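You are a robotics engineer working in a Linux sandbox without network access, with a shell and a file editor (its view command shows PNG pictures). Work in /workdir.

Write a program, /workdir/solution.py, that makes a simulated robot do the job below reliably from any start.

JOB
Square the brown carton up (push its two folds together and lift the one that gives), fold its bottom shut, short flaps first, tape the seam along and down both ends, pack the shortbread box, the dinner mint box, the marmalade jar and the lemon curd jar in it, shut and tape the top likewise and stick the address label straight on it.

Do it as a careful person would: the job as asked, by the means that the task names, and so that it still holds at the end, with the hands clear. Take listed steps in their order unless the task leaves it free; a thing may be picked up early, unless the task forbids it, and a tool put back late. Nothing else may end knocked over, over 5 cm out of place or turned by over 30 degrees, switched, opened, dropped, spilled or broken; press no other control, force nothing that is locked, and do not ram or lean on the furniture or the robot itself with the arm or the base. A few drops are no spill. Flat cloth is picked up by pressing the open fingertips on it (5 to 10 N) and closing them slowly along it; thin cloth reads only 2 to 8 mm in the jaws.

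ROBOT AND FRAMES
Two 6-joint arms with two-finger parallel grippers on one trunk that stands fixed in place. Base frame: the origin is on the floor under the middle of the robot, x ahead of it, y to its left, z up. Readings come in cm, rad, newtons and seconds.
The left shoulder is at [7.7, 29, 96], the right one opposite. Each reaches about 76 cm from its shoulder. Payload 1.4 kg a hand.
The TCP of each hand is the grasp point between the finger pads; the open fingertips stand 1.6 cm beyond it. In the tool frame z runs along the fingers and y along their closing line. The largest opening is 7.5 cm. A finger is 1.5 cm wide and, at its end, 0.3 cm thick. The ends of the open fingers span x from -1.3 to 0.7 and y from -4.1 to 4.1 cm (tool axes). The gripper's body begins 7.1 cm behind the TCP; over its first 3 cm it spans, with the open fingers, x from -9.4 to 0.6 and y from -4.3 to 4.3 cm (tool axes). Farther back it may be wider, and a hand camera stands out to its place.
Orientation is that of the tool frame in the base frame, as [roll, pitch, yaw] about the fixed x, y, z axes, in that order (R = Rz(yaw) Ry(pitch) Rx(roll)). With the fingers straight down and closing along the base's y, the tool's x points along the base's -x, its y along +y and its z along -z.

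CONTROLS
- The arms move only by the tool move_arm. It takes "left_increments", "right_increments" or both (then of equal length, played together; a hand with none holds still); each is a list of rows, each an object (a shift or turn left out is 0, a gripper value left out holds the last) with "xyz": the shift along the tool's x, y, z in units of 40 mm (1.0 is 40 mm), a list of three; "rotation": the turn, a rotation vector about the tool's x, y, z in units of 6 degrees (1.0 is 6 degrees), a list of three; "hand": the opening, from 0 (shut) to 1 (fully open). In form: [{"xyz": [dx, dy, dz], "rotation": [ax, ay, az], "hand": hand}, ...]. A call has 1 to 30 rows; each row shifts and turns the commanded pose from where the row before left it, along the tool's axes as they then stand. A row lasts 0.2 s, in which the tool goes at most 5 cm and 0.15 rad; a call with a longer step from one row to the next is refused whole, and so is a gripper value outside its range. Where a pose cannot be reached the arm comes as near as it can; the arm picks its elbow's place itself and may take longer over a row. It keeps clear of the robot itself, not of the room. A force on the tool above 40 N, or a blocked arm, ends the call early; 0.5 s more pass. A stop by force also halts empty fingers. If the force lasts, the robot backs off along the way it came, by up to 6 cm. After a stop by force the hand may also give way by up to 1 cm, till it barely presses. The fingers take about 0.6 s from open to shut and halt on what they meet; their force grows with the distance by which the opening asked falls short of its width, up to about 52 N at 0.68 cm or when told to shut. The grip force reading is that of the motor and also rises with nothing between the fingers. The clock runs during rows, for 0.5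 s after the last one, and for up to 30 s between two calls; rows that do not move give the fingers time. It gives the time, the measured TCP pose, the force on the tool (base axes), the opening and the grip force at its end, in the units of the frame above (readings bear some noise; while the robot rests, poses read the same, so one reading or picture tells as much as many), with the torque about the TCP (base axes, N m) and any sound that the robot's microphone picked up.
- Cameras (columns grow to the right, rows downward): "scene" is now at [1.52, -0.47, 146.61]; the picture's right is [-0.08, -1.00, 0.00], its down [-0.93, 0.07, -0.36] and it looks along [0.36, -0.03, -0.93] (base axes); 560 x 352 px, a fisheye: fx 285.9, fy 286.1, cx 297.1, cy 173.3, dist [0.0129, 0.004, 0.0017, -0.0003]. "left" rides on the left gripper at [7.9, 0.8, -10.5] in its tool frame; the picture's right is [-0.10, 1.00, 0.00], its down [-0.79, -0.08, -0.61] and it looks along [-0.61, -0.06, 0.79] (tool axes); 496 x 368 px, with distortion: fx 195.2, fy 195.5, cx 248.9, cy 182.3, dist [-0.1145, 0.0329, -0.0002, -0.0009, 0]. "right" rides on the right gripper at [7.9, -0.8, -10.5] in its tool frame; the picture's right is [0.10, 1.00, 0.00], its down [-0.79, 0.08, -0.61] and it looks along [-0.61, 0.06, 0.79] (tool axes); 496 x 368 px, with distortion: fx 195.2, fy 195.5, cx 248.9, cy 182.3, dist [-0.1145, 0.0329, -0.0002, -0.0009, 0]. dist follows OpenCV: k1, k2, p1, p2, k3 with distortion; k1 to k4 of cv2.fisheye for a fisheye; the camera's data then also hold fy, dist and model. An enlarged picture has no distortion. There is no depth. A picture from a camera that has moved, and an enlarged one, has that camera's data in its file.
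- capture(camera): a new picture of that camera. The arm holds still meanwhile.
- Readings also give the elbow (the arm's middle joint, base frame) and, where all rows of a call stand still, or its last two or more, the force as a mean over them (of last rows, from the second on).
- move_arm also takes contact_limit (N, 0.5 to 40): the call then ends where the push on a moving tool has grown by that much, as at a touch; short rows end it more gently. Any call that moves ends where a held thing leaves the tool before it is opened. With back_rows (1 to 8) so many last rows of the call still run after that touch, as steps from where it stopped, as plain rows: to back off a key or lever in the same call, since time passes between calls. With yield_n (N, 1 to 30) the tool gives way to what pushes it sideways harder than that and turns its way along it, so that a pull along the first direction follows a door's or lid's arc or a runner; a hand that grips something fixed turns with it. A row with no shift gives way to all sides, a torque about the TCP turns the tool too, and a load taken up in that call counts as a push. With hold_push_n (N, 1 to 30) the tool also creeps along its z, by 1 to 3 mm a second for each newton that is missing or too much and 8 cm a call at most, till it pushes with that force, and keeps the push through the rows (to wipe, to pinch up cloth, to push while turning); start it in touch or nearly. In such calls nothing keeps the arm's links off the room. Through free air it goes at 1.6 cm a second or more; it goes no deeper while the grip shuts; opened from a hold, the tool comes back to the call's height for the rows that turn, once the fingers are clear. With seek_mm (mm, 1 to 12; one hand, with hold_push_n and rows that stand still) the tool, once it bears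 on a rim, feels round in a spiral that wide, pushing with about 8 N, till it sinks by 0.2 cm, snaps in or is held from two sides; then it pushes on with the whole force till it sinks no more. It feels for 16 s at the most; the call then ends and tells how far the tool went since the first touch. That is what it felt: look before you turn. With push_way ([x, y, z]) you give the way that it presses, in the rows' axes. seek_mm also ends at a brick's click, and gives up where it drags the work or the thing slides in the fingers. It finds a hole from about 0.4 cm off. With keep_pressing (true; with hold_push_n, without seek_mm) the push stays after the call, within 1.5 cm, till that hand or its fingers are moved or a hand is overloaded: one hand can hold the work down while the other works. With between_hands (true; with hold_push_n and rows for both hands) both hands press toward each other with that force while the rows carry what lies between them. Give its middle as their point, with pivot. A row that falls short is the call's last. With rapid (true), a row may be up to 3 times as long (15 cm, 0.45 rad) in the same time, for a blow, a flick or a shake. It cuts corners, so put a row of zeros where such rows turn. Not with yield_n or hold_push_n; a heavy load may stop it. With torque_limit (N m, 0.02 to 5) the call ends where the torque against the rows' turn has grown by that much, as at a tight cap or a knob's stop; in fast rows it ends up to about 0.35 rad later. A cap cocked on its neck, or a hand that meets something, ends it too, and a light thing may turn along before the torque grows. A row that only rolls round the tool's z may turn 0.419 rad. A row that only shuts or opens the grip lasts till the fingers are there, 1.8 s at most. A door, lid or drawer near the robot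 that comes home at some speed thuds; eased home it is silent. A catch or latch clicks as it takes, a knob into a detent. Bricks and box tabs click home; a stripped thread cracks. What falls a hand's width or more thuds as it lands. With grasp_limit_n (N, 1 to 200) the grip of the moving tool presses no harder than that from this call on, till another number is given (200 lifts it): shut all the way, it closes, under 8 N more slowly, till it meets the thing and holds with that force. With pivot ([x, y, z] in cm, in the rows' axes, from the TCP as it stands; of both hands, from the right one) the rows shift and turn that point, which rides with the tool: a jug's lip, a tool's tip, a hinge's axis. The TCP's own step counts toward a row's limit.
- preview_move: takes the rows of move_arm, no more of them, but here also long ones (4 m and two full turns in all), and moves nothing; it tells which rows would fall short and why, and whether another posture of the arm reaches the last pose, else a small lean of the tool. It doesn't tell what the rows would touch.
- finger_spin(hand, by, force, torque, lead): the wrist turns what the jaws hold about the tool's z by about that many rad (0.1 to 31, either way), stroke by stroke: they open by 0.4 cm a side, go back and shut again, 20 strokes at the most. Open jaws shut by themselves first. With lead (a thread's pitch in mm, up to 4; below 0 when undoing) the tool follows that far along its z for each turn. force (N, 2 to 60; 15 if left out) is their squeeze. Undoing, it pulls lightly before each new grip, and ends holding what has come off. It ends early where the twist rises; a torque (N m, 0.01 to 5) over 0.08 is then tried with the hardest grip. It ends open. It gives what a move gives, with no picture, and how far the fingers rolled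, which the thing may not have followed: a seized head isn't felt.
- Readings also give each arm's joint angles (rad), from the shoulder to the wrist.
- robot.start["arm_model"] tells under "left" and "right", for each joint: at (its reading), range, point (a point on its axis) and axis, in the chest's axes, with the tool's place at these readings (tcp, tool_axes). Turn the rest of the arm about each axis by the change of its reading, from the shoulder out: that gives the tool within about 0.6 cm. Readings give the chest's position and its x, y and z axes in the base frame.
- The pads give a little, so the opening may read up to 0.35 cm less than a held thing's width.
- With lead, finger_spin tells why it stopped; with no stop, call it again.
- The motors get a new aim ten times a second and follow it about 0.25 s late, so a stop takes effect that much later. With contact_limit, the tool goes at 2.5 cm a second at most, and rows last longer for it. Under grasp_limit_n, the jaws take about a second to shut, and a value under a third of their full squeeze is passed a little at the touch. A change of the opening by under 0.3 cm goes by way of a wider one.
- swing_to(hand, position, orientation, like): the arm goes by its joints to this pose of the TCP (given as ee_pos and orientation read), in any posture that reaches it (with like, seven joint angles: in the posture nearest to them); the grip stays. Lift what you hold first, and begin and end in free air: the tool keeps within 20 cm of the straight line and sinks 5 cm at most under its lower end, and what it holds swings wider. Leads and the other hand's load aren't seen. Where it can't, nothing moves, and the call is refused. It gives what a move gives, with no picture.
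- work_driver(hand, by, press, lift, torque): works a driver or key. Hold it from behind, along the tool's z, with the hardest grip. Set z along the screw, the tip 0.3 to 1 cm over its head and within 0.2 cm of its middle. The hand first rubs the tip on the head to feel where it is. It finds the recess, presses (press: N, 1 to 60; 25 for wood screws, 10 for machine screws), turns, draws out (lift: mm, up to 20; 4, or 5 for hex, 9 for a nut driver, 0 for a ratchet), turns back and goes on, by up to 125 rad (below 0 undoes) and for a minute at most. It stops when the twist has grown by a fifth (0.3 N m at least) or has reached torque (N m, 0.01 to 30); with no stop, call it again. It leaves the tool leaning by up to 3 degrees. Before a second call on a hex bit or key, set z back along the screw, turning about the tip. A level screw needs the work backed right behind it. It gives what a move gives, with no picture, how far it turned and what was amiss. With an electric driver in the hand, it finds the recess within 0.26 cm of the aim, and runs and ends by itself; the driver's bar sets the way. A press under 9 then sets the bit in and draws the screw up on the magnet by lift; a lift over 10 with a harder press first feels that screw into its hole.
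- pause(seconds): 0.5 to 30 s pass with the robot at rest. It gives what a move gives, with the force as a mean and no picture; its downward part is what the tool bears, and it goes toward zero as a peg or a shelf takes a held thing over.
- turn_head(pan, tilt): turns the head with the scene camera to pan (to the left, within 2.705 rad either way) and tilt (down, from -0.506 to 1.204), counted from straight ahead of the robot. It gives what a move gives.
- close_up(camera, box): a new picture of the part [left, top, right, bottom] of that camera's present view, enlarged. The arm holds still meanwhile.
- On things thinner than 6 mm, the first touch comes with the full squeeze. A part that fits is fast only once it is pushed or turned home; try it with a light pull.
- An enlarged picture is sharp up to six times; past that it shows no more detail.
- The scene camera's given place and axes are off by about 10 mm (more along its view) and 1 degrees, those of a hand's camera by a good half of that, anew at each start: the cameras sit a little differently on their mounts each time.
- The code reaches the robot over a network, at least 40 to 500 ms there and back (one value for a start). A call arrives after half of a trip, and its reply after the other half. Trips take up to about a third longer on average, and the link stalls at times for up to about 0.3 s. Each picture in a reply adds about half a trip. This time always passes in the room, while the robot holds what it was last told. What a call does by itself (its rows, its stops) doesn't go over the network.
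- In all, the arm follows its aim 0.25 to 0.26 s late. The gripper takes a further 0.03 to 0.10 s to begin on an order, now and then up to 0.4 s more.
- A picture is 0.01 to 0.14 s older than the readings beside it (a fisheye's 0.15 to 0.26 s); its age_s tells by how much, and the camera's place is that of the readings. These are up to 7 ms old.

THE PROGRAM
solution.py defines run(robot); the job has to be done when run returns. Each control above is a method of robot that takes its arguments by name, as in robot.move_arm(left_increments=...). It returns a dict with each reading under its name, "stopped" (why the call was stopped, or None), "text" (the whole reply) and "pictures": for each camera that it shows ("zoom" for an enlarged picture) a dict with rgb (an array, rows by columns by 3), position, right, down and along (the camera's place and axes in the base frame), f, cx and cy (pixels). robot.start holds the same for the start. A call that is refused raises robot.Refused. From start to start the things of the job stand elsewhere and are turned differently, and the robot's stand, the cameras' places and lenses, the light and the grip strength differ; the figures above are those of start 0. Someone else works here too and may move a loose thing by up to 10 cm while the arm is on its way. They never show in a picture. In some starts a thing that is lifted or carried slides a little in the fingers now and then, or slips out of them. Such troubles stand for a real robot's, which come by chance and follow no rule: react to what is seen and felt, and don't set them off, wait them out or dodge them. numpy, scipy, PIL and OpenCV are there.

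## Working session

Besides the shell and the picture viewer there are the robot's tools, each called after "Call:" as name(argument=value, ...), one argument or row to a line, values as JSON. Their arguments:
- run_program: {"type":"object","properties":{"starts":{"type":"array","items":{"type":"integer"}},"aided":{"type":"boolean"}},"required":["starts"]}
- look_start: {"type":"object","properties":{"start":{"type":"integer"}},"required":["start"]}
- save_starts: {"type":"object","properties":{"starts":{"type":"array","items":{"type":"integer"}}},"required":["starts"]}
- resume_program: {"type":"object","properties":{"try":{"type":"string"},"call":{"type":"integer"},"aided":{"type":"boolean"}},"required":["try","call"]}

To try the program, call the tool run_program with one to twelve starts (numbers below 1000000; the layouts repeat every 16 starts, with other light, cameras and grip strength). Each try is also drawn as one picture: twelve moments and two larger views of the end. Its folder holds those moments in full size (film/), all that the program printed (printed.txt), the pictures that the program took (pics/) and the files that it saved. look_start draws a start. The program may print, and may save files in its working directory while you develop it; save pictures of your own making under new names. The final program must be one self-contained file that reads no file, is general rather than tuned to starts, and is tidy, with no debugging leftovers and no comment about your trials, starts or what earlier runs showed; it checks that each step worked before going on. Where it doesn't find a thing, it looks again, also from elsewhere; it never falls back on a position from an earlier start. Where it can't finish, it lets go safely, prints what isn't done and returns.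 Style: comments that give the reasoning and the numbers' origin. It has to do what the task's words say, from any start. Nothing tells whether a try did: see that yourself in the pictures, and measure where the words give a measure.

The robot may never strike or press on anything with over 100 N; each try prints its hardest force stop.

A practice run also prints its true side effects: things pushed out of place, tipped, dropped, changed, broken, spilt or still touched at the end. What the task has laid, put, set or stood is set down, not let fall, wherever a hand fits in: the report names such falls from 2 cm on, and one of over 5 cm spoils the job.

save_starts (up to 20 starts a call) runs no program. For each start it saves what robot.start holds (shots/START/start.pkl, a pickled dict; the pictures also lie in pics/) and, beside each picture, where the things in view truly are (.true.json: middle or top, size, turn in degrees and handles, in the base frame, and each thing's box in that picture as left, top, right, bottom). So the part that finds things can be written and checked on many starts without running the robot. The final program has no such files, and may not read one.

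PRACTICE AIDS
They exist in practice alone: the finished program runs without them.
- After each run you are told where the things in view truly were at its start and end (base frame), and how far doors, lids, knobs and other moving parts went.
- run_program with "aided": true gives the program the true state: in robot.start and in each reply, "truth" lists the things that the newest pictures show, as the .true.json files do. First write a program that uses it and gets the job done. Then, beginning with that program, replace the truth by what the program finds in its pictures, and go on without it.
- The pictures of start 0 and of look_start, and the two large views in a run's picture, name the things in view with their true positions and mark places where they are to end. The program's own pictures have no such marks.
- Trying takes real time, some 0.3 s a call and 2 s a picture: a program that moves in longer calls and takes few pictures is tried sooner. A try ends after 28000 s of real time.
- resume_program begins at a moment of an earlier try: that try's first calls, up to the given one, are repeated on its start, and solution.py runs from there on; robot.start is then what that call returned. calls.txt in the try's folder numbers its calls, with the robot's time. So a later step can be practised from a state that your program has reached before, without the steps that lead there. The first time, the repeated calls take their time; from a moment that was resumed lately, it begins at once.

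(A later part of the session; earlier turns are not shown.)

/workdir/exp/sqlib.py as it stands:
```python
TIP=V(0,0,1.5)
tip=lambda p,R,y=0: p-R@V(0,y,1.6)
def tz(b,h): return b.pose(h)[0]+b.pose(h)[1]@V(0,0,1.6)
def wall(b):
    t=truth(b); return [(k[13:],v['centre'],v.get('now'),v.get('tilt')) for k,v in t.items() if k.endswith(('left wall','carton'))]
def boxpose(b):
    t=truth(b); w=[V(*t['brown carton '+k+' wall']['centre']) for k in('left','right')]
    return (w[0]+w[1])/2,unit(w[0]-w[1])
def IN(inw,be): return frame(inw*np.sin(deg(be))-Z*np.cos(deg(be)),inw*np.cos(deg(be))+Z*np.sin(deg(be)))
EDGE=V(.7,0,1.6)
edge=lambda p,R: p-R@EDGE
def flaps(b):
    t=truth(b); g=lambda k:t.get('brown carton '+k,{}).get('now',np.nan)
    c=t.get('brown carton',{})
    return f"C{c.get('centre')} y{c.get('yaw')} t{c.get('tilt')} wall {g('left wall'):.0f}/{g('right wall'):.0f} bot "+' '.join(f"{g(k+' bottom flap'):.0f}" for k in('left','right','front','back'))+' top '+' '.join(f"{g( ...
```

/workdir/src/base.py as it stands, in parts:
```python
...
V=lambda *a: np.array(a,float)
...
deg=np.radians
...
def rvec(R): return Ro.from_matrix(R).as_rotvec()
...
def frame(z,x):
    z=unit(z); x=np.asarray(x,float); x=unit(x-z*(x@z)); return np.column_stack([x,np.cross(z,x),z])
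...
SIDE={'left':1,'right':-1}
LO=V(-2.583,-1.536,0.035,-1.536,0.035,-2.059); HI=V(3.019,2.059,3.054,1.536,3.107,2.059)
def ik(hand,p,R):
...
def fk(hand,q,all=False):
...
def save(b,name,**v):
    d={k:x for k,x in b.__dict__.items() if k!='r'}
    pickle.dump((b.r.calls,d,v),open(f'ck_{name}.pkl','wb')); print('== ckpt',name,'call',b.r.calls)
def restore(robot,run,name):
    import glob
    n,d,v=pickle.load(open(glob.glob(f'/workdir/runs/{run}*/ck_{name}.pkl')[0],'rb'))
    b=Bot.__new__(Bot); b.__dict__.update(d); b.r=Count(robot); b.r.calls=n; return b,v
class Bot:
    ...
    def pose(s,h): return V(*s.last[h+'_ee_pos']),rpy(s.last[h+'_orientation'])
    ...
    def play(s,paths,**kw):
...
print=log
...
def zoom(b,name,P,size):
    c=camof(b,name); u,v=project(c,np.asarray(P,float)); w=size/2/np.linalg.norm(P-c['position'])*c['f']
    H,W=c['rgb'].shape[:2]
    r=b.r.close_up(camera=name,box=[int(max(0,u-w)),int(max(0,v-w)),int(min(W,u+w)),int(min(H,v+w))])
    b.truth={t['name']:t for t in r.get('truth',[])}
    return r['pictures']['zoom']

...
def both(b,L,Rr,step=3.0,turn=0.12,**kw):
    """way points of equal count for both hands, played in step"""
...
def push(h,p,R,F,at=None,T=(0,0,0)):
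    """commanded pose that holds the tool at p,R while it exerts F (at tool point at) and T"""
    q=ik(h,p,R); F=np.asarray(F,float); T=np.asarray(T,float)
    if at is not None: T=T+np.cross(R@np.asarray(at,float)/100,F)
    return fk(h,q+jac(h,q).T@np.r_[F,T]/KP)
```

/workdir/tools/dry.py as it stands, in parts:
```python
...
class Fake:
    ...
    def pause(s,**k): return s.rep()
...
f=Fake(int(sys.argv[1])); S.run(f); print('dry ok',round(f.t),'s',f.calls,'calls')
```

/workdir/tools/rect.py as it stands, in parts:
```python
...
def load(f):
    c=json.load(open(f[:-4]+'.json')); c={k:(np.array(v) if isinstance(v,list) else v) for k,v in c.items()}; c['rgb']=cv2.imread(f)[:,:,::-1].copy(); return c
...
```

View /workdir/start0/pics/000_scene.png

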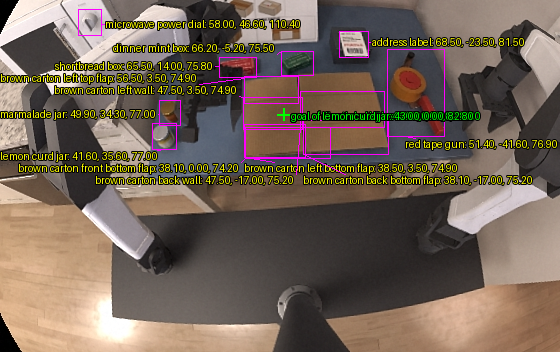

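```bash
cd /workdir; ls shots/0 shots/0/pics; python3 -c "
import json,glob
t=json.load(open(glob.glob('shots/0/pics/*scene*.true.json')[0]))
t=t if isinstance(t,list) else t.get('things',t)
for x in t: print(json.dumps(x)[:420])
"; cat runs/020*/log.txt; ls runs/020* runs/020*/film
```

```text
shots/0:
pics
start.pkl

shots/0/pics:
000_left.json
000_left.png
000_left.true.json
000_right.json
000_right.png
000_right.true.json
000_scene.json
000_scene.png
000_scene.true.json
{"name": "shortbread box", "centre": [65.5, 14.0, 75.8], "size": [11.0, 5.0, 3.6], "yaw": 95.0, "tilt": 0, "foot_top_z": [74.0, 77.6], "box": [219, 57, 256, 77]}
{"name": "brown carton inside", "top": [43.0, 0.0, 82.8], "size": [22.8, 15.8], "yaw": -90.0}
{"name": "dinner mint box", "centre": [66.2, -5.2, 75.5], "size": [9.0, 4.5, 3.0], "yaw": 116.0, "tilt": 0, "foot_top_z": [74.0, 77.0], "box": [281, 51, 313, 75]}
{"name": "marmalade jar", "centre": [49.9, 34.3, 77.0], "size": [5.2, 5.2, 6.0], "yaw": 111.0, "tilt": 0, "foot_top_z": [74.0, 80.0], "box": [159, 100, 180, 125]}
{"name": "lemon curd jar", "centre": [41.6, 35.6, 77.0], "size": [5.2, 5.2, 6.0], "yaw": -94.0, "tilt": 0, "foot_top_z": [74.0, 80.0], "box": [152, 123, 176, 149]}
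{"name": "address label", "centre": [68.5, -23.5, 81.5], "size": [7.6, 11.4, 0.0], "yaw": -90.0, "tilt": 0, "foot_top_z": [81.4, 81.6], "box": [339, 31, 368, 57]}
{"name": "brown carton left bottom flap", "centre": [38.5, 3.5, 74.9], "handles": [[35.0, 0.8, 75.0]], "moves": "turns", "axis": [0.0, -1.0, 0.03], "pivot": [42.8, 3.5, 74.9], "now": 0.0, "shut_open": [90.0, 0.0], "box": [244, 124, 305, 157]}
{"name": "brown carton front bottom flap", "centre": [38.1, 0.0, 74.2], "handles": [[34.6, 3.9, 74.2]], "moves": "turns", "axis": [0.0, 1.0, 0.0], "pivot": [42.4, 0.0, 74.2], "now": 0.0, "shut_open": [90.0, 0.0], "box": [245, 127, 330, 158]}
{"name": "brown carton left wall", "centre": [47.5, 3.5, 74.9], "moves": "turns", "axis": [-1.0, 0.0, 0.0], "pivot": [47.5, -5.0, 75.0], "now": 2.0, "shut_open": [90.0, 0.0], "box": [243, 97, 302, 129]}
{"name": "red tape gun", "centre": [51.4, -41.6, 76.9], "size": [30.7, 12.5, 5.8], "yaw": 10.0, "tilt": 0, "foot_top_z": [74.0, 79.8], "handles": [[42.5, -44.9, 76.9]], "box": [387, 49, 444, 136]}
{"name": "brown carton right bottom flap", "centre": [38.5, -20.5, 74.5], "handles": [[35.0, -17.8, 74.4]], "moves": "turns", "axis": [0.0, 1.0, -0.03], "pivot": [42.8, -20.5, 74.5], "now": -0.0, "shut_open": [90.0, 0.0]}
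{"name": "brown carton left top flap", "centre": [56.5, 3.5, 74.9], "handles": [[60.0, 3.5, 74.9]], "moves": "turns", "axis": [0.0, 1.0, -0.03], "pivot": [52.2, 3.5, 74.9], "now": 0.0, "shut_open": [90.0, 0.0], "box": [244, 76, 298, 103]}
{"name": "brown carton back bottom flap", "centre": [38.1, -17.0, 75.2], "handles": [[34.6, -20.9, 75.2]], "moves": "turns", "axis": [0.0, -1.0, 0.0], "pivot": [42.4, -17.0, 75.2], "now": 0.0, "shut_open": [90.0, 0.0], "box": [303, 120, 388, 154]}
{"name": "brown carton back wall", "centre": [47.5, -17.0, 75.2], "moves": "turns", "axis": [-1.0, 0.0, 0.0], "pivot": [47.5, -29.0, 75.0], "now": 178.0, "shut_open": [90.0, 0.0], "box": [300, 91, 384, 127]}
{"name": "microwave timer dial", "centre": [58.0, 46.6, 100.7], "handles": [[58.0, 46.6, 100.7]], "moves": "turns", "axis": [1.0, 0.0, 0.0], "pivot": [59.4, 46.6, 100.7], "now": 0.0, "shut_open": [0.0, 300.0]}
{"name": "microwave power dial", "centre": [58.0, 46.6, 110.4], "handles": [[58.0, 46.6, 110.4]], "moves": "turns", "axis": [1.0, 0.0, 0.0], "pivot": [59.4, 46.6, 110.4], "now": 180.0, "shut_open": [0.0, 180.0], "box": [78, 9, 101, 35]}
[44.   2.3 92.6] [0.11 0.99 0.  ]
0 0 C[35.5, 4.1, 87.6] y-96.0 t90 wall 84/84 bot 1 -0 0 0 top 0 -0 1 nan [array([ 0.02, -0.12, -0.3 ]), array([ 0.  ,  0.08, -0.29])]
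0 0 C[35.5, 3.8, 87.6] y-96.0 t90 wall 83/83 bot 1 1 0 0 top 0 -0 1 nan [array([-0.03,  0.28, -0.11]), array([ 0.08, -0.13, -0.09])]
10 2 C[35.4, 3.0, 87.6] y-95.0 t90 wall 87/87 bot 7 8 0 0 top 0 -0 1 nan [array([-0.05,  0.08,  0.02]), array([ 0.21, -0.25, -0.14])]
20 2 C[35.4, 3.0, 87.6] y-95.0 t90 wall 87/87 bot 13 16 0 0 top 0 -0 1 nan [array([-0.  ,  0.44,  0.15]), array([ 0.24, -0.5 , -0.03])]
30 2 C[35.4, 3.0, 87.6] y-95.0 t90 wall 87/87 bot 21 23 0 0 top 0 -0 1 nan [array([0.05, 0.58, 0.3 ]), array([ 0.25, -0.62,  0.11])]
45 2 C[35.5, 2.9, 87.6] y-95.0 t90 wall 87/87 bot 37 37 0 0 top 0 -0 1 nan [array([0.06, 0.36, 0.45]), array([ 0.36, -0.6 ,  0.29])]
runs/020_start0:
calls.txt
film
film.png
log.txt
pics
printed.txt
solution.py

runs/020_start0/film:
00_44s.png
01_44s.png
02_44s.png
03_50s.png
04_50s.png
05_50s.png
06_50s.png
07_50s.png
08_50s.png
09_52s.png
10_52s.png
11_52s.png
```

```bash
cd /workdir; cat tools/dry.py tools/mk.sh tools/sheet.py; cat exp/e9.py; echo ----; cat exp/e10.py
```

```text
# dry run: perfect arm, no world; only checks reach and syntax
import sys,pickle,importlib.util,numpy as np,os
os.chdir('/workdir/tmp')
sp=importlib.util.spec_from_file_location('sol','/workdir/solution.py'); S=importlib.util.module_from_spec(sp); sp.loader.exec_module(S)
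from scipy.spatial.transform import Rotation as Ro
class Fake:
    class Refused(Exception): pass
    def __init__(s,n):
        s.start=pickle.load(open(f'/workdir/shots/{n}/start.pkl','rb')); s.st=dict(s.start); s.t=0; s.calls=0
        import json
        s.st['truth']=s.start['truth']=json.load(open(f'/workdir/shots/{n}/pics/000_scene.true.json'))['things']
    def rep(s): s.calls+=1; s.st['time']=round(s.t,1); s.st['text']=''; return dict(s.st)
    def move_arm(s,**k):
        for h in('left','right'):
            p=np.array(s.st[h+'_ee_pos']);R=S.rpy(s.st[h+'_orientation'])
            rows=k.get(h+'_increments',[])
            for r in rows:
                assert np.linalg.norm(r.get('xyz',[0]))*4<=5.001 and np.linalg.norm(r.get('rotation',[0]))*np.radians(6)<=.1501
                p=p+R@np.array(r.get('xyz',[0,0,0]))*4; R=R@Ro.from_rotvec(np.array(r.get('rotation',[0,0,0]))*np.radians(6)).as_matrix()
            s.st[h+'_ee_pos']=p.tolist(); s.st[h+'_orientation']=Ro.from_matrix(R).as_euler('xyz').tolist()
            if rows: n=len(rows); s.st[h+'_joint angles']=np.insert(S.ik(h,p,R),2,0).tolist()
        s.t+=n*.2+.8; return s.rep()
    def swing_to(s,hand,position,orientation,like=None):
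        s.st[hand+'_ee_pos']=position; s.st[hand+'_orientation']=orientation; assert S.margin(hand,np.array(position),S.rpy(orientation))>0; return s.rep()
    def turn_head(s,**k): return s.rep()
    def pause(s,**k): return s.rep()
    def capture(s,camera): return {'pictures':{camera:s.start['pictures'][camera]},'truth':s.st['truth']}
    def close_up(s,camera,box): return {'pictures':{'zoom':s.start['pictures'][camera]},'truth':s.st['truth']}
f=Fake(int(sys.argv[1])); S.run(f); print('dry ok',round(f.t),'s',f.calls,'calls')
#!/bin/bash
cd /workdir; cat src/base.py "$@" > solution.py; python3 -m py_compile solution.py
import sys,glob,cv2,numpy as np,os
# sheet.py run pattern cols size [first last]
run=sorted(glob.glob(f'/workdir/runs/{sys.argv[1]}*'))[-1]; pat=sys.argv[2]; cols=int(sys.argv[3]); S=int(sys.argv[4])
fs=sorted(glob.glob(f'{run}/pics/*{pat}*.png')) if not pat.startswith('@') else sorted(glob.glob(f'{run}/{pat[1:]}'))
if len(sys.argv)>5: fs=fs[int(sys.argv[5]):(int(sys.argv[6]) if len(sys.argv)>6 else None)]
ims=[]
for f in fs:
    im=cv2.imread(f); k=S/max(im.shape[:2]); im=cv2.resize(im,None,fx=k,fy=k,interpolation=cv2.INTER_AREA if k<1 else cv2.INTER_CUBIC)
    cv2.putText(im,os.path.basename(f)[:-4],(3,14),0,.45,(0,255,255),1); ims.append(im)
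Hh=max(i.shape[0] for i in ims)
ims=[np.pad(i,((0,Hh-i.shape[0]),(0,S-i.shape[1]),(0,0))) for i in ims]
while len(ims)%cols: ims.append(np.zeros_like(ims[0]))
cv2.imwrite('/workdir/tmp/s.png',np.vstack([np.hstack(ims[i:i+cols]) for i in range(0,len(ims),cols)])); print(run,len(fs))
def run(robot):
    b=Bot(robot); setup(b); h='right'
    head(b,-0.2,0.9)
    G,Rg=gunpose(truth(b)['red tape gun']) if 'red tape gun' in truth(b) else gunpose({'centre':[51.4,-41.6,76.9],'yaw':10})
    H=G+Rg@V(-22,3.3,0)
    jgo(b,'left',V(32,35,100),DOWN,g=0)
    jgo(b,h,H+V(0,0,8),Rg@DOWN,g=.7)
    b.go(h,H+V(0,0,-.5),step=2); b.go(h,g=0); b.show(h,'grip')
    gun=Gun(b,G,Rg)
    b.go(h,*gun.tool(G+V(0,0,10),Rg),step=2); b.show(h,'lift'); print(gun.now()[0],truth(b).get('red tape gun'))
    R2=rot(Z,deg(100)); G2=V(40,4,77.9)
    jgo(b,h,*gun.tool(G2+V(0,0,8),R2)); b.go(h,*gun.tool(G2,R2),step=1.5); b.go(h,*gun.tool(G2,R2,w=0)); b.go(h,g=.7)
    b.go(h,b.cmd[h][0]+V(0,0,9))
    zoom(b,'scene',G2,50); print(b.truth['red tape gun'])
    G,Rg=gunpose(b.truth['red tape gun']); H=G+Rg@V(-19.5,3.3,0)
    Rr=Rg@rot(Y,deg(-18))@rot(Z,np.pi)@DOWN
    jgo(b,h,H+V(0,0,9),Rr); b.go(h,H+V(0,0,-.5),step=2); b.go(h,g=0); b.show(h,'grip2')
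    gun=Gun(b,G,Rg)
    b.go(h,*gun.tool(G+V(0,0,14),Rg),step=2); b.show(h,'lift'); print(gun.now()[0],truth(b).get('red tape gun'))
    t=Y; S=V(53,-26,75.35+1.25)
    jgo(b,h,*gun.tool(V(50,-8,98),upright(t,10))); jgo(b,h,*gun.tool(S+V(0,0,5),upright(t,70))); b.show(h,'up')
    # left hand holds the carton
    b.go("left",V(46,10,84),rot(X,deg(-20))@DOWN); b.go('left',*push('left',V(46,9,76.2),rot(X,deg(-20))@DOWN,V(0,0,-15)),step=1.5)
    def st(tag,y,z,a,F=V(0,0,0),pic=False,step=1.5):
        b.go(h,*gun.tool(S+V(0,y,z),upright(t,a),F),step=step)
        g,R=gun.now(); tg=truth(b)
        print(tag,y,z,a,'got',g-S,round(np.degrees(np.arctan2(-R[2,0],-R[1,0]))),'F',b.force(h),'T',b.last['right_torque'],b.last['right_finger_gap'],[l for l in b.last['text'].split('\n') if 'ound' in l or 'hear' in l],{k:v for k,v in tg.items() if 'tape' in k})
        if pic: zoom(b,'scene',g+V(0,-3,2),26)
    st('hover',0,3,70,pic=True); st('touch',0,0,70); st('press',0,0,70,V(0,0,-6),True)
    for y in (3,6,10): st('roll',y,0,70,V(0,2,-6),y==10)
    for y in (13,16): st('roll',y,0,90,V(0,2,-6),y==16)
    for a in (110,125,135,145): st('tilt',16,0,a,V(0,2,-4),a>130)
    st('pull',19,1,145,V(0,2,0),True); st('lift',22,6,130,V(0,0,0),True)
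    print(list(b.truth)); print(b.last['text'])
----
def run(robot):
    b=Bot(robot); setup(b); h='right'
    head(b,-0.2,0.9)
    G,Rg=gunpose(truth(b)['red tape gun']) if 'red tape gun' in truth(b) else gunpose({'centre':[51.4,-41.6,76.9],'yaw':10})
    H=G+Rg@V(-22,3.3,0)
    jgo(b,'left',V(32,35,100),DOWN,g=0)
    jgo(b,h,H+V(0,0,8),Rg@DOWN,g=.7)
    b.go(h,H+V(0,0,-.5),step=2); b.go(h,g=0); b.show(h,'grip')
    gun=Gun(b,G,Rg)
    b.go(h,*gun.tool(G+V(0,0,10),Rg),step=2); b.show(h,'lift'); print(gun.now()[0],truth(b).get('red tape gun'))
    R2=rot(Z,deg(100)); G2=V(40,4,77.9)
    jgo(b,h,*gun.tool(G2+V(0,0,8),R2)); b.go(h,*gun.tool(G2,R2),step=1.5); b.go(h,*gun.tool(G2,R2,w=0)); b.go(h,g=.7)
    b.go(h,b.cmd[h][0]+V(0,0,9))
    zoom(b,'scene',G2,50); print(b.truth['red tape gun'])
    G,Rg=gunpose(b.truth['red tape gun']); H=G+Rg@V(-19.5,3.3,0)
    Rr=Rg@rot(Y,deg(-18))@rot(Z,np.pi)@DOWN
    jgo(b,h,H+V(0,0,9),Rr); b.go(h,H+V(0,0,-.5),step=2); b.go(h,g=0); b.show(h,'grip2')
    gun=Gun(b,G,Rg)
    b.go(h,*gun.tool(G+V(0,0,14),Rg),step=2); b.show(h,'lift'); print(gun.now()[0],truth(b).get('red tape gun'))
    t=Y; S=V(48,-26,75.35+1.25)
    recal(gun,b,'lying'); jgo(b,h,*gun.tool(V(50,-8,98),upright(t,10))); zoom(b,'scene',V(50,-8,98),50); recal(gun,b,'a10'); jgo(b,h,*gun.tool(S+V(0,0,5),upright(t,70))); b.show(h,'up')
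    # left hand holds the carton
    b.go("left",V(49,10,84),rot(X,deg(-20))@DOWN); b.go('left',*push('left',V(49,9,76.2),rot(X,deg(-20))@DOWN,V(0,0,-15)),step=1.5)
    def st(tag,y,z,a,F=V(0,0,0),pic=False,step=1.5):
        b.go(h,*gun.tool(S+V(0,y,z),upright(t,a),F),step=step); recal(gun,b)
        g,R=gun.now()
        print(tag,y,z,a,'got',g-S,np.degrees(rvec(R@upright(t,a).T)),'F',b.force(h),'T',b.last['right_torque'],b.last['right_finger_gap'],[l for l in b.last['text'].split('\n') if 'ound' in l or 'hear' in l],[k for k in truth(b) if 'tape' in k])
        if pic: zoom(b,'scene',g+V(0,-3,2),30)
    zoom(b,'scene',S,50); recal(gun,b)
    st('hover',0,3,50);st('hover',0,2,50); st('touch',0,0,50); st('press',0,0,50,V(0,0,-10),True)
    for y in (3,6,10): st('roll',y,0,50,V(0,2,-10),y==10)
    st('up',10,3,80,pic=True);st('up',10,2,100); st('touch',10,0,100); st('press',10,0,100,V(0,0,-15))
    for y in (13,16,20,26): st('roll',y,0,100,V(0,2,-15),y in(16,26))
    for a in (110,125,135): st('tilt',26,0,a,V(0,2,-4),a>130)
    st('lift',27,6,130,V(0,0,0),True)
```

```bash
cd /workdir; python3 - <<'E'
s=open('tools/dry.py').read()
s=s.replace("f=Fake(int(sys.argv[1])); S.run(f)","""f=Fake(int(sys.argv[1]))
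if hasattr(S,'restore'):
    _r=S.restore
    def rr(*a):
        b,v=_r(*a); f.st=dict(b.last); return b,v
    S.restore=rr
S.run(f)""")
open('tools/dry.py','w').write(s)
E
cat >> exp/sqlib.py <<'E'

def OUT(inw,be): return frame(inw*np.sin(deg(be))-Z*np.cos(deg(be)),-inw*np.cos(deg(be))-Z*np.sin(deg(be)))
E
cat > exp/e17.py <<'E'
def run(robot):
    b,v=restore(robot,'018','stand'); z0=v['z0']
    B,ey=boxpose(b); B[2]=92.6; print(B,ey); ex=np.cross(ey,Z)
    def fold(a,r=6,off=.35,F=0):
        w=[]; P=[]
        for s,h in((1,'left'),(-1,'right')):
            R=OUT(-s*ey,np.interp(a,[0,90,130],[55,42,40])); n=s*ey*np.cos(deg(a))+Z*np.sin(deg(a))
            p=B+s*ey*11.9+r*(-s*ey*np.sin(deg(a))+Z*np.cos(deg(a)))+off*n; P.append(p); E=V(-.7,0,1.6) if a<60 else V(0,0,1.9)
            w.append([(*push(h,p-R@E,R,-F*n,E),1)])
        both(b,*w,step=2); print(a,F,flaps(b),[b.pose(h)[0]+b.pose(h)[1]@E-p for h,p in zip(SIDE,P)])
    fold(0,off=4)
    fold(0)
    for a,F in ((20,2),(45,2),(60,2),(75,2),(90,2)): fold(a,F=F)
    zoom(b,'scene',B,45)
    for a in (70,50,30): fold(a)
    for a in (70,100,120,135): fold(a,r=5.5,F=2)
    zoom(b,'scene',B,45)
    for a in (100,70,40): fold(a,r=5.5)
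    b.last=b.r.pause(seconds=3); zoom(b,'scene',B,45); print(flaps(b))
    save(b,'short',z0=z0)
E
tools/mk.sh exp/sqlib.py exp/e17.py; python3 tools/dry.py 0
```

```text
Traceback (most recent call last):
  File "/workdir/tools/dry.py", line 35, in <module>
    S.run(f); print('dry ok',round(f.t),'s',f.calls,'calls')
    ~~~~~^^^
  File "/workdir/solution.py", line 213, in run
    fold(0,off=4)
    ~~~~^^^^^^^^^
  File "/workdir/solution.py", line 212, in fold
    both(b,*w,step=2); print(a,F,flaps(b),[b.pose(h)[0]+b.pose(h)[1]@E-p for h,p in zip(SIDE,P)])
    ~~~~^^^^^^^^^^^^^
  File "/workdir/solution.py", line 163, in both
    return b.play(P,**kw)
           ~~~~~~^^^^^^^^
  File "/workdir/solution.py", line 78, in play
    k=int(np.argmin(m)); raise RuntimeError(f'unreachable {h} row {k}/{len(v)} {v[k][0]} {ik(h,*v[k][:2])}')
                         ^^^^^^^^^^^^^^^^^^^^^^^^^^^^^^^^^^^^^^^^^^^^^^^^^^^^^^^^^^^^^^^^^^^^^^^^^^^^^^^^^^^
RuntimeError: unreachable left row 13/14 [45.88 19.81 98.94] [-0.02  0.62  1.12  1.58  0.62 -1.79]
```

```bash
cd /workdir; cat >> src/base.py <<'E'

from scipy.optimize import least_squares
import math
def slack(hand,p,R):
    """distances (rad) of all joints from their limits; smooth beyond reach"""
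    s=SIDE[hand]
    w=p-4.4*R[:,0]-16.63*R[:,2]-V(6,30*s,96)
    az=math.atan2(w[1],w[0]); ca,sa=math.cos(az),math.sin(az)
    zx,zy,zz=ca*R[0,2]+sa*R[1,2],-sa*R[0,2]+ca*R[1,2],R[2,2]
    b=math.asin(max(-1,min(1,zy))); th=math.atan2(-zx,-zz); ct,st,cb,sb=math.cos(th),math.sin(th),math.cos(b),math.sin(b)
    xx,xy,xz=-(ca*R[0,0]+sa*R[1,0]),-(-sa*R[0,0]+ca*R[1,0]),-R[2,0]
    roll=math.atan2(st*sb*xx+cb*xy+ct*sb*xz,ct*xx-st*xz)
    r=math.hypot(w[0],w[1])-2+7.4*st; h=w[2]+7.4*ct
    L1,L2,off=26.4,math.hypot(24.5,6),math.atan2(6,24.5)
    d=math.hypot(r,h); c=(d*d-L1*L1-L2*L2)/(2*L1*L2)
    e=math.acos(max(-1,min(1,c))); q2=math.atan2(r,h)-math.atan2(L2*math.sin(e),L1+L2*math.cos(e)); q4=e+off
    q5=(th-q2-q4+2*math.pi)%(2*math.pi)-math.pi
    q=V(-s*az,q2,q4,q5,math.pi/2+s*b,s*roll); o=np.minimum(q-LO,HI-q); o[2]=min(HI[2]-q4,(L1+L2-d)/8)
    return o
def ease(h,pt,E,R0,W=np.eye(3),m=.1):
    Rv=lambda v: cv2.Rodrigues(v)[0]@R0
    if slack(h,pt-R0@E,R0).min()>=m: return R0
    f=lambda v: np.r_[W@v,100*np.maximum(0,m-slack(h,pt-Rv(v)@E,Rv(v)))]
    return Rv(least_squares(f,np.zeros(3)).x)
E
python3 - <<'E'
s=open('/workdir/exp/e17.py').read()
s=s.replace("            w.append([(*push","            R=ease(h,p,E,R,np.array([n,ex,8*np.cross(n,ex)]))\n            w.append([(*push")
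open('/workdir/exp/e17.py','w').write(s)
E
tools/mk.sh exp/sqlib.py exp/e17.py; python3 tools/dry.py 0; python3 - <<'E'
import sys; sys.path.insert(0,'/workdir')
import solution as S, numpy as np
rng=np.random.default_rng(0); bad=0
for i in range(300):
    h='left' if i%2 else 'right'; q=rng.uniform(S.LO+.1,S.HI-.1); q[0]*=.3;q[1]=rng.uniform(0,1); q[2]=rng.uniform(.8,2)
    p,R=S.fk(h,q); qq=S.ik(h,p,R); a=np.minimum(qq-S.LO,S.HI-qq); b=S.slack(h,p,R); a[2]=b[2]
    bad+=not np.allclose(a,b,atol=1e-6)
print(bad)
E
```

```text
dry ok 22 s 18 calls
0
```

Call:
resume_program(
  try="018_start0",
  call=44,
  aided=true,
)

```text
start 0: the program ran to its end; ended at 67 s after 21 calls; force stops 0; side effects: none; picture: runs/021_start0/film.png
truly, at the start (base frame, cm): shortbread box middle [65.5, 14.0, 75.8], turned 95.0 degrees; brown carton inside top [43.0, 0.0, 82.8], turned -90.0 degrees; dinner mint box middle [66.2, -5.2, 75.5], turned 116.0 degrees; marmalade jar middle [49.9, 34.3, 77.0], turned 111.0 degrees; lemon curd jar middle [41.6, 35.6, 77.0], turned -94.0 degrees; address label middle [68.5, -23.5, 81.5], turned -90.0 degrees; brown carton left bottom flap middle [38.5, 3.5, 74.9], turned to 0.0 degrees (shut 90.0, open 0.0); brown carton front bottom flap middle [38.1, 0.0, 74.2], turned to 0.0 degrees (shut 90.0, open 0.0); brown carton left wall middle [47.5, 3.5, 74.9], turned to 2.0 degrees (shut 90.0, open 0.0); red tape gun middle [51.4, -41.6, 76.9], turned 10.0 degrees; brown carton right bottom flap middle [38.5, -20.5, 74.5], turned to -0.0 degrees (shut 90.0, open 0.0); brown carton left top flap middle [56.5, 3.5, 74.9], turned to 0.0 degrees (shut 90.0, open 0.0); brown carton back bottom flap middle [38.1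, -17.0, 75.2], turned to 0.0 degrees (shut 90.0, open 0.0); brown carton back wall middle [47.5, -17.0, 75.2], turned to 178.0 degrees (shut 90.0, open 0.0); microwave timer dial middle [58.0, 46.6, 100.7], turned to 0.0 degrees (shut 0.0, open 300.0); microwave power dial middle [58.0, 46.6, 110.4], turned to 180.0 degrees (shut 0.0, open 180.0)
truly, at the end (base frame, cm): brown carton middle [35.7, 3.0, 87.6], turned -95.0 degrees; shortbread box middle [65.5, 14.0, 75.8], turned 95.0 degrees; brown carton inside top [44.3, 2.2, 92.1], turned -95.0 degrees; dinner mint box middle [66.2, -5.2, 75.5], turned 116.0 degrees; marmalade jar middle [49.9, 34.3, 77.0], turned 111.0 degrees; lemon curd jar middle [41.6, 35.6, 77.0], turned -94.0 degrees; address label middle [68.5, -23.5, 81.5], turned -90.0 degrees; brown carton right bottom flap middle [43.8, -6.6, 94.5], turned to 59.8 degrees (shut 90.0, open 0.0); brown carton left bottom flap middle [44.8, 10.0, 94.0], turned to 67.0 degrees (shut 90.0, open 0.0); brown carton left wall middle [45.3, 14.0, 87.6], turned to 87.0 degrees (shut 90.0, open 0.0); brown carton right wall middle [43.3, -10.3, 87.6], turned to 87.0 degrees (shut 90.0, open 0.0); brown carton front bottom flap middle [35.6, 3.0, 97.0], turned to -1.4 degrees (shut 90.0, open 0.0); brown carton back bottom flap middle [53.0, 0.7, 97.0], turned to -1.4 degrees (shut 90.0, open 0.0); brown carton back wall middle [52.9, 0.7, 87.6], turned to 93.0 degrees (shut 90.0, open 0.0); brown carton left top flap middle [45.3, 14.0, 78.7], turned to -0.0 degrees (shut 90.0, open 0.0); brown carton right top flap middle [43.3, -10.3, 78.7], turned to -0.0 degrees (shut 90.0, open 0.0)
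truly, parts that move: brown carton left bottom flap turns from 90 (shut) to 0 (open) degrees: 0 at the start, 0 to 127.8 on the way, 67 at the end; brown carton front bottom flap turns from 90 (shut) to 0 (open) degrees: 0 at the start, -3.5 to 0 on the way, -1.4 at the end; brown carton left wall turns from 90 (shut) to 0 (open) degrees: 2 at the start, 2 to 87.7 on the way, 87 at the end; brown carton right bottom flap turns from 90 (shut) to 0 (open) degrees: -0 at the start, -0 to 117 on the way, 59.8 at the end; brown carton left top flap turns from 90 (shut) to 0 (open) degrees: 0 at the start, 0 to 0 on the way, -0 at the end; brown carton back bottom flap turns from 90 (shut) to 0 (open) degrees: 0 at the start, -3.3 to 0 on the way, -1.4 at the end; brown carton back wall turns from 90 (shut) to 0 (open) degrees: 178 at the start, 92.3 to 178 on the way, 93 at the end; microwave timer dial turns from 0 (shut) to 300 (open) degrees: 0 at the start, 0 to 0 on the way, 0 at the end
```

```bash
cd /workdir; cat runs/021*/log.txt; python3 tools/sheet.py 021 zoom 3 480 1
```

```text
[44.   2.3 92.6] [0.11 0.99 0.  ]
0 0 C[35.5, 4.1, 87.6] y-96.0 t90 wall 84/84 bot 1 -0 0 0 top 0 -0 1 nan [array([-0.04, -0.03, -0.03]), array([ 0.13,  0.1 , -0.33])]
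0 0 C[35.5, 4.0, 87.6] y-96.0 t90 wall 84/84 bot 1 -0 0 0 top 0 -0 1 nan [array([-0.14,  0.22,  0.18]), array([ 0.02, -0.07,  0.07])]
20 2 C[35.4, 3.3, 87.6] y-95.0 t90 wall 87/87 bot 12 13 0 0 top 0 -0 1 nan [array([-0.07,  0.46,  0.19]), array([ 0.2 , -0.51,  0.12])]
45 2 C[35.5, 3.3, 87.6] y-95.0 t90 wall 87/87 bot 34 33 0 0 top 0 -0 1 nan [array([-0.1 ,  0.56,  0.59]), array([ 0.3 , -0.81,  0.62])]
60 2 C[35.5, 3.2, 87.6] y-95.0 t90 wall 87/87 bot 46 45 -0 -0 top 0 -0 0 nan [array([-0.08,  0.83,  0.32]), array([ 0.39, -1.01,  0.3 ])]
75 2 C[35.7, 3.2, 87.6] y-95.0 t90 wall 87/87 bot 61 59 -1 -1 top 0 -0 -1 nan [array([0.1 , 0.74, 0.85]), array([ 0.58, -1.03,  0.77])]
90 2 C[35.9, 3.1, 87.6] y-95.0 t90 wall 87/87 bot 72 72 -2 -2 top 0 -0 nan 4 [array([0.32, 0.66, 1.61]), array([ 0.82, -0.89,  1.29])]
70 0 C[35.8, 3.1, 87.6] y-95.0 t90 wall 87/87 bot 62 61 -2 -2 top 0 -0 -1 nan [array([0.2 , 0.6 , 0.39]), array([ 0.78, -0.8 ,  0.27])]
50 0 C[35.7, 3.1, 87.6] y-95.0 t90 wall 87/87 bot 47 46 -2 -2 top 0 -0 0 nan [array([0.04, 0.13, 0.24]), array([ 0.63, -0.29,  0.28])]
30 0 C[35.6, 3.3, 87.6] y-94.0 t90 wall 85/85 bot 35 35 -2 -2 top 0 -0 1 nan [array([-0.16, -0.11, -0.17]), array([ 0.3 , -0.07, -0.17])]
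70 2 C[35.9, 3.1, 87.6] y-94.0 t90 wall 86/86 bot 56 56 -3 -3 top 0 -0 -0 nan [array([0.15, 0.62, 0.56]), array([ 0.33, -0.99,  0.46])]
100 2 C[36.2, 2.8, 87.6] y-95.0 t90 wall 87/87 bot 74 73 -4 -3 top 0 -0 -1 nan [array([0.62, 0.46, 2.22]), array([ 0.64, -0.83,  1.99])]
120 2 C[36.0, 2.8, 87.6] y-95.0 t90 wall 88/88 bot 101 99 -1 -2 top 0 -0 nan 4 [array([ 0.69, -0.56,  2.35]), array([1.02, 0.13, 1.85])]
135 2 C[36.0, 2.8, 87.6] y-95.0 t90 wall 88/88 bot 128 117 -1 -2 top 0 -0 0 nan [array([ 0.33, -0.97,  1.32]), array([0.97, 0.6 , 1.44])]
100 0 C[36.0, 2.8, 87.6] y-95.0 t90 wall 88/88 bot 105 95 -1 -2 top -0 -0 0 nan [array([ 0.18, -0.63,  0.35]), array([0.64, 0.26, 0.49])]
70 0 C[35.7, 2.9, 87.6] y-95.0 t90 wall 88/88 bot 76 72 -1 -1 top -0 -0 1 nan [array([-0.07, -0.31, -0.1 ]), array([ 0.26,  0.14, -0.11])]
40 0 C[35.7, 3.0, 87.6] y-95.0 t90 wall 87/87 bot 67 60 -1 -1 top -0 -0 1 nan [array([-0.13, -0.08, -0.17]), array([ 0.14,  0.14, -0.26])]
C[35.7, 3.0, 87.6] y-95.0 t90 wall 87/87 bot 67 60 -1 -1 top -0 -0 1 nan
== ckpt short call 65
/workdir/runs/021_start0 3
```

View /workdir/tmp/s.png

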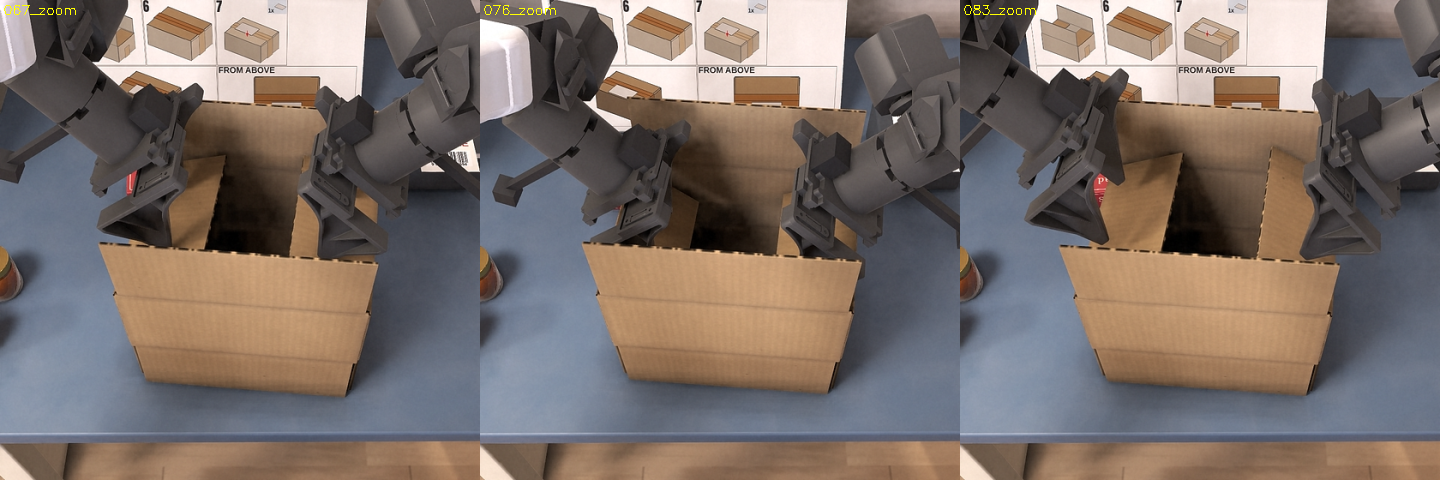

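```bash
cd /workdir; cat > exp/e18.py <<'E'
def run(robot):
    b,v=restore(robot,'021','short'); z0=v['z0']
    B,ey=boxpose(b); B[2]=93; ex=np.cross(ey,Z); print(B,ey)
    def tgt(h,s,a,r,off,F,y):
        n=s*ex*np.cos(deg(a))+Z*np.sin(deg(a)); p=B+s*ex*8.6+r*(-s*ex*np.sin(deg(a))+Z*np.cos(deg(a)))+off*n+y*ey
        sd=SIDE[h]
        R=frame(-sd*ey*.9-Z*.7-s*ex*.35,-ex); R=ease(h,p,TIP,R,np.array([ex,3*ey,3*Z]))
        return p,R,n
    def fold(a,r=6.5,off=.7,F=0,y=1.5):
        w=[]; P=[]
        for s,h in((1,'left'),(-1,'right')):
            p,R,n=tgt(h,s,a,r,off,F,y*SIDE[h]*np.interp(a,[0,60,90],[0,0,1])); P.append(p)
            w.append([(*push(h,p-R@TIP,R,-F*n,TIP),0)])
        both(b,*w,step=2); print(a,F,flaps(b),[b.pose(h)[0]+b.pose(h)[1]@TIP-p for h,p in zip(SIDE,P)],b.pose('left')[1][:,2],b.pose('right')[1][:,2])
    w=[]
    for s,h in((1,'left'),(-1,'right')):
        p,R,n=tgt(h,s,0,6.5,3,0,17*SIDE[h]); q=b.cmd[h][0]+SIDE[h]*ey*11+Z*1
        R1=ease(h,q,V(0,0,0),b.cmd[h][1]); w.append([(q,R1,0),(q+SIDE[h]*ey*3,R),(p-R@TIP,R)])
    both(b,*w)
    fold(0,off=3); zoom(b,'scene',B,45)
    fold(0)
    for a,F in ((10,2),(20,3),(30,4),(45,4)): fold(a,F=F)
    zoom(b,'scene',B,45)
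    for a,F in ((60,4),(75,5),(90,6),(90,10)): fold(a,F=F)
    zoom(b,'scene',B,45)
    save(b,'long',z0=z0)
    for a in (70,50,30): fold(a)
    b.last=b.r.pause(seconds=3); zoom(b,'scene',B,45); print(flaps(b))
    save(b,'longrel',z0=z0)
E
tools/mk.sh exp/sqlib.py exp/e18.py; python3 tools/dry.py 0; cat tmp/log.txt | cut -c 70-
```

```text
Traceback (most recent call last):
  File "/workdir/tools/dry.py", line 35, in <module>
    S.run(f); print('dry ok',round(f.t),'s',f.calls,'calls')
    ~~~~~^^^
  File "/workdir/solution.py", line 245, in run
    both(b,*w)
    ~~~~^^^^^^
  File "/workdir/solution.py", line 163, in both
    return b.play(P,**kw)
           ~~~~~~^^^^^^^^
  File "/workdir/solution.py", line 78, in play
    k=int(np.argmin(m)); raise RuntimeError(f'unreachable {h} row {k}/{len(v)} {v[k][0]} {ik(h,*v[k][:2])}')
                         ^^^^^^^^^^^^^^^^^^^^^^^^^^^^^^^^^^^^^^^^^^^^^^^^^^^^^^^^^^^^^^^^^^^^^^^^^^^^^^^^^^^
RuntimeError: unreachable left row 15/24 [46.2  25.9  98.55] [-0.27  1.07  0.74  2.11  0.31 -1.13]
```

```bash
cd /workdir; cat >> src/base.py <<'E'

def bothj(b,L,Rr,step=3.0,turn=0.12,**kw):
    P={'left':[],'right':[]}; cur={h:ik(h,*b.cmd[h]) for h in SIDE}
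    for wl,wr in zip(L,Rr):
        w={'left':wl,'right':wr}; q={h:cur[h] if w[h] is None else ik(h,*w[h][:2]) for h in SIDE}
        for h in SIDE:
            if q[h] is None: raise RuntimeError(f'unreachable {h} {w[h][0]}')
        n=1
        while True:
            S={h:[fk(h,cur[h]+(q[h]-cur[h])*k/n) for k in range(n+1)] for h in SIDE}
            if all(np.linalg.norm(u[0]-v[0])<=step and np.linalg.norm(rvec(u[1].T@v[1]))<=turn for s in S.values() for u,v in zip(s,s[1:])): break
            n+=1
        for h in SIDE: P[h]+=[(p,R,w[h][2] if w[h] is not None and len(w[h])>2 else None) for p,R in S[h][1:]]
        cur=q
    return b.play(P,**kw)
E
sed -i 's/both(b/bothj(b/; s/(q+SIDE\[h\]\*ey\*3,R),(p-R@TIP,R)/(p-R@TIP,R)/' exp/e18.py
tools/mk.sh exp/sqlib.py exp/e18.py; python3 tools/dry.py 0; cat tmp/log.txt | cut -c 70-
```

```text
dry ok 22 s 15 calls

0 1 nan [array([-0.09, -0.07, -0.2 ]), array([ 0.14,  0.15, -0.33])] [-0.1  -0.99 -0.1 ] [ 0.35  0.72 -0.59]
0 1 nan [array([-0.09, -0.07, -0.2 ]), array([ 0.14,  0.15, -0.33])] [-0.13 -0.98 -0.12] [ 0.35  0.72 -0.59]
-0 1 nan [array([-0.51, -0.31, -0.16]), array([ 1.26, -0.18, -0.24])] [-0.16 -0.98 -0.12] [ 0.4   0.71 -0.59]
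-0 1 nan [array([-0.59, -0.41, -0.55]), array([ 1.64, -0.49, -0.57])] [-0.18 -0.97 -0.13] [ 0.41  0.69 -0.59]
-0 1 nan [array([-0.69, -0.43, -1.2 ]), array([ 1.84, -0.86, -1.14])] [-0.19 -0.96 -0.2 ] [ 0.42  0.68 -0.61]
-0 1 nan [array([-0.66, -0.14, -1.82]), array([ 1.29, -1.  , -1.83])] [-0.2  -0.92 -0.34] [ 0.4   0.67 -0.63]
-0 1 nan [array([-0.5 ,  0.15, -2.24]), array([ 0.62, -1.06, -2.4 ])] [-0.22 -0.88 -0.43] [ 0.37  0.67 -0.64]
-0 1 nan [array([-0.28,  0.53, -3.  ]), array([-0.18, -1.33, -3.36])] [-0.24 -0.83 -0.51] [ 0.35  0.66 -0.67]
-0 1 nan [array([ 0.18,  0.89, -3.63]), array([-1.37, -1.47, -4.2 ])] [-0.23 -0.78 -0.58] [ 0.31  0.65 -0.69]
 -0 1 nan [array([ 0.32,  1.62, -5.88]), array([-2.62, -2.65, -6.61])] [-0.23 -0.74 -0.63] [ 0.26  0.6  -0.76]

-0 1 nan [array([-0.1 , -0.06, -0.18]), array([ 0.14,  0.12, -0.32])] [-0.22 -0.88 -0.43] [ 0.35  0.72 -0.59]
-0 1 nan [array([-0.09, -0.07, -0.19]), array([ 0.14,  0.13, -0.33])] [-0.19 -0.92 -0.33] [ 0.35  0.72 -0.59]
-0 1 nan [array([-0.09, -0.07, -0.19]), array([ 0.14,  0.14, -0.33])] [-0.17 -0.97 -0.18] [ 0.35  0.72 -0.59]
nan
```

Call:
resume_program(
  try="021_start0",
  call=65,
  aided=true,
)

```text
start 0: the program ran to its end; ended at 91 s after 19 calls; force stops 0; side effects: gift carton back bottom is still touched; gift carton front bottom is still touched; picture: runs/022_start0/film.png
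truly, at the start (base frame, cm): shortbread box middle [65.5, 14.0, 75.8], turned 95.0 degrees; brown carton inside top [43.0, 0.0, 82.8], turned -90.0 degrees; dinner mint box middle [66.2, -5.2, 75.5], turned 116.0 degrees; marmalade jar middle [49.9, 34.3, 77.0], turned 111.0 degrees; lemon curd jar middle [41.6, 35.6, 77.0], turned -94.0 degrees; address label middle [68.5, -23.5, 81.5], turned -90.0 degrees; brown carton left bottom flap middle [38.5, 3.5, 74.9], turned to 0.0 degrees (shut 90.0, open 0.0); brown carton front bottom flap middle [38.1, 0.0, 74.2], turned to 0.0 degrees (shut 90.0, open 0.0); brown carton left wall middle [47.5, 3.5, 74.9], turned to 2.0 degrees (shut 90.0, open 0.0); red tape gun middle [51.4, -41.6, 76.9], turned 10.0 degrees; brown carton right bottom flap middle [38.5, -20.5, 74.5], turned to -0.0 degrees (shut 90.0, open 0.0); brown carton left top flap middle [56.5, 3.5, 74.9], turned to 0.0 degrees (shut 90.0, open 0.0); brown carton back bottom flap middle [38.1, -17.0, 75.2], turned to 0.0 degrees (shut 90.0, open 0.0); brown carton back wall middle [47.5, -17.0, 75.2], turned to 178.0 degrees (shut 90.0, open 0.0); microwave timer dial middle [58.0, 46.6, 100.7], turned to 0.0 degrees (shut 0.0, open 300.0); microwave power dial middle [58.0, 46.6, 110.4], turned to 180.0 degrees (shut 0.0, open 180.0)
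truly, at the end (base frame, cm): brown carton middle [36.0, 12.2, 87.6], turned -107.0 degrees; shortbread box middle [65.5, 14.0, 75.8], turned 95.0 degrees; brown carton inside top [44.3, 9.7, 92.2], turned -107.0 degrees; dinner mint box middle [66.2, -5.2, 75.5], turned 116.0 degrees; marmalade jar middle [49.9, 34.3, 77.0], turned 111.0 degrees; lemon curd jar middle [41.6, 35.6, 77.0], turned -94.0 degrees; address label middle [68.5, -23.5, 81.5], turned -90.0 degrees; brown carton back bottom flap middle [52.3, 6.7, 97.1], turned to 1.5 degrees (shut 90.0, open 0.0); brown carton back wall middle [52.5, 6.7, 87.8], turned to 91.8 degrees (shut 90.0, open 0.0); brown carton right bottom flap middle [41.8, 1.3, 94.6], turned to 59.8 degrees (shut 90.0, open 0.0); brown carton front bottom flap middle [36.1, 12.2, 97.0], turned to 1.8 degrees (shut 90.0, open 0.0); brown carton left bottom flap middle [46.5, 17.3, 94.0], turned to 67.4 degrees (shut 90.0, open 0.0); brown carton right wall middle [40.7, -2.2, 87.7], turned to 88.2 degrees (shut 90.0, open 0.0); brown carton back top flap middle [52.6, 6.6, 78.4], turned to -1.3 degrees (shut 90.0, open 0.0); brown carton left wall middle [47.8, 21.1, 87.7], turned to 88.2 degrees (shut 90.0, open 0.0); brown carton right top flap middle [40.7, -2.2, 78.7], turned to -0.0 degrees (shut 90.0, open 0.0)
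truly, parts that move: brown carton left bottom flap turns from 90 (shut) to 0 (open) degrees: 0 at the start, 0 to 127.8 on the way, 67.4 at the end; brown carton front bottom flap turns from 90 (shut) to 0 (open) degrees: 0 at the start, -3.5 to 5.4 on the way, 1.8 at the end; brown carton left wall turns from 90 (shut) to 0 (open) degrees: 2 at the start, 2 to 89.5 on the way, 88.2 at the end; brown carton right bottom flap turns from 90 (shut) to 0 (open) degrees: -0 at the start, -0 to 117 on the way, 59.8 at the end; brown carton left top flap turns from 90 (shut) to 0 (open) degrees: 0 at the start, 0 to 0 on the way, -0 at the end; brown carton back bottom flap turns from 90 (shut) to 0 (open) degrees: 0 at the start, -3.3 to 4 on the way, 1.5 at the end; brown carton back wall turns from 90 (shut) to 0 (open) degrees: 178 at the start, 90.5 to 178 on the way, 91.8 at the end; microwave timer dial turns from 0 (shut) to 300 (open) degrees: 0 at the start, 0 to 0 on the way, 0 at the end
```

```bash
cd /workdir; cut -c1-190 runs/022*/log.txt; python3 tools/sheet.py 022 zoom 4 400 -4
```

```text
[44.3   1.85 93.  ] [0.08 1.   0.  ]
0 0 C[38.2, 11.2, 87.6] y-113.0 t90 wall 87/87 bot 67 60 -0 -0 top nan -0 1 1 [array([0.7 , 0.69, 0.08]), array([-0.8 , -0.18, -0.27])] [-0.08 -0.99 -0.09] [ 0.32  0.73 -0.6 ]
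0 0 C[37.2, 11.8, 87.6] y-114.0 t90 wall 89/89 bot 67 60 3 2 top nan -0 3 0 [array([ 1.77,  1.23, -0.05]), array([-3.69,  0.2 , -0.25])] [-0.08 -0.99 -0.12] [ 0.23  0.76 -0.61]
10 2 C[37.1, 11.8, 87.6] y-113.0 t90 wall 90/90 bot 67 60 5 4 top nan -0 3 0 [array([ 2.48,  1.73, -0.37]), array([-4.52,  0.09, -0.28])] [-0.08 -0.99 -0.12] [ 0.2   0.76 -0.62]
20 3 C[36.7, 11.9, 87.6] y-111.0 t90 wall 90/90 bot 67 60 5 4 top nan -0 3 -0 [array([ 3.13,  2.22, -0.42]), array([-5.61,  0.1 , -0.13])] [-0.08 -0.99 -0.14] [ 0.17  0.77 -0.62]
30 4 C[36.2, 12.1, 87.6] y-109.0 t90 wall 90/90 bot 67 60 5 4 top -0 -0 nan -0 [array([ 3.84,  2.8 , -0.41]), array([-6.85,  0.13,  0.18])] [-0.07 -0.98 -0.17] [ 0.13  0.77 -0.62]
45 4 C[35.7, 12.2, 87.6] y-107.0 t90 wall 90/90 bot 67 60 5 4 top -0 -0 nan -0 [array([ 5.06,  3.43, -1.04]), array([-8.55,  0.22,  1.12])] [-0.04 -0.96 -0.29] [ 0.05  0.8  -0.6 ]
60 4 C[35.4, 12.3, 87.6] y-106.0 t90 wall 90/90 bot 67 60 5 4 top -0 nan nan -1 [array([ 6.24,  3.9 , -0.95]), array([-9.92,  0.36,  2.08])] [-0.01 -0.93 -0.38] [-0.    0.82 -0.58]
75 5 C[35.3, 12.3, 87.6] y-106.0 t90 wall 90/90 bot 67 60 5 4 top -0 nan nan -1 [array([ 7.03,  3.67, -0.36]), array([-10.81,   1.18,   3.45])] [-0.   -0.9  -0.44] [-0.05  0.85 -0.53]
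90 6 C[35.2, 12.3, 87.6] y-105.0 t90 wall 90/90 bot 67 60 5 4 top -0 nan nan -2 [array([7.64, 3.49, 0.37]), array([-11.25,   1.93,   5.03])] [ 0.02 -0.87 -0.5 ] [-0.08  0.88 -0.47]
90 10 C[34.9, 12.4, 87.6] y-105.0 t90 wall 90/90 bot 68 60 5 4 top -0 nan nan -3 [array([ 7.6 ,  4.3 , -1.04]), array([-10.89,   1.25,   3.4 ])] [ 0.03 -0.82 -0.57] [-0.08  0.86 -0.5 ]
== ckpt long call 79
70 0 C[35.0, 12.5, 87.6] y-106.0 t89 wall 89/89 bot 68 60 4 3 top -0 nan nan -1 [array([ 6.69,  4.65, -1.77]), array([-10.36,   0.48,   1.87])] [ 0.01 -0.87 -0.5 ] [-0.05  0.84 -0.54]
50 0 C[35.5, 12.4, 87.6] y-106.0 t89 wall 88/88 bot 68 60 2 2 top nan -0 nan -1 [array([ 5.59,  4.22, -1.65]), array([-8.89, -0.19,  0.12])] [-0.01 -0.93 -0.38] [ 0.02  0.8  -0.61]
30 0 C[36.0, 12.2, 87.6] y-107.0 t90 wall 88/88 bot 67 60 2 2 top nan -0 nan -1 [array([ 3.99,  3.51, -1.32]), array([-6.54, -0.42, -1.11])] [-0.04 -0.97 -0.22] [ 0.1   0.75 -0.65]
C[36.0, 12.2, 87.6] y-107.0 t90 wall 88/88 bot 67 60 2 2 top nan -0 nan -1
== ckpt longrel call 84
/workdir/runs/022_start0 4
```

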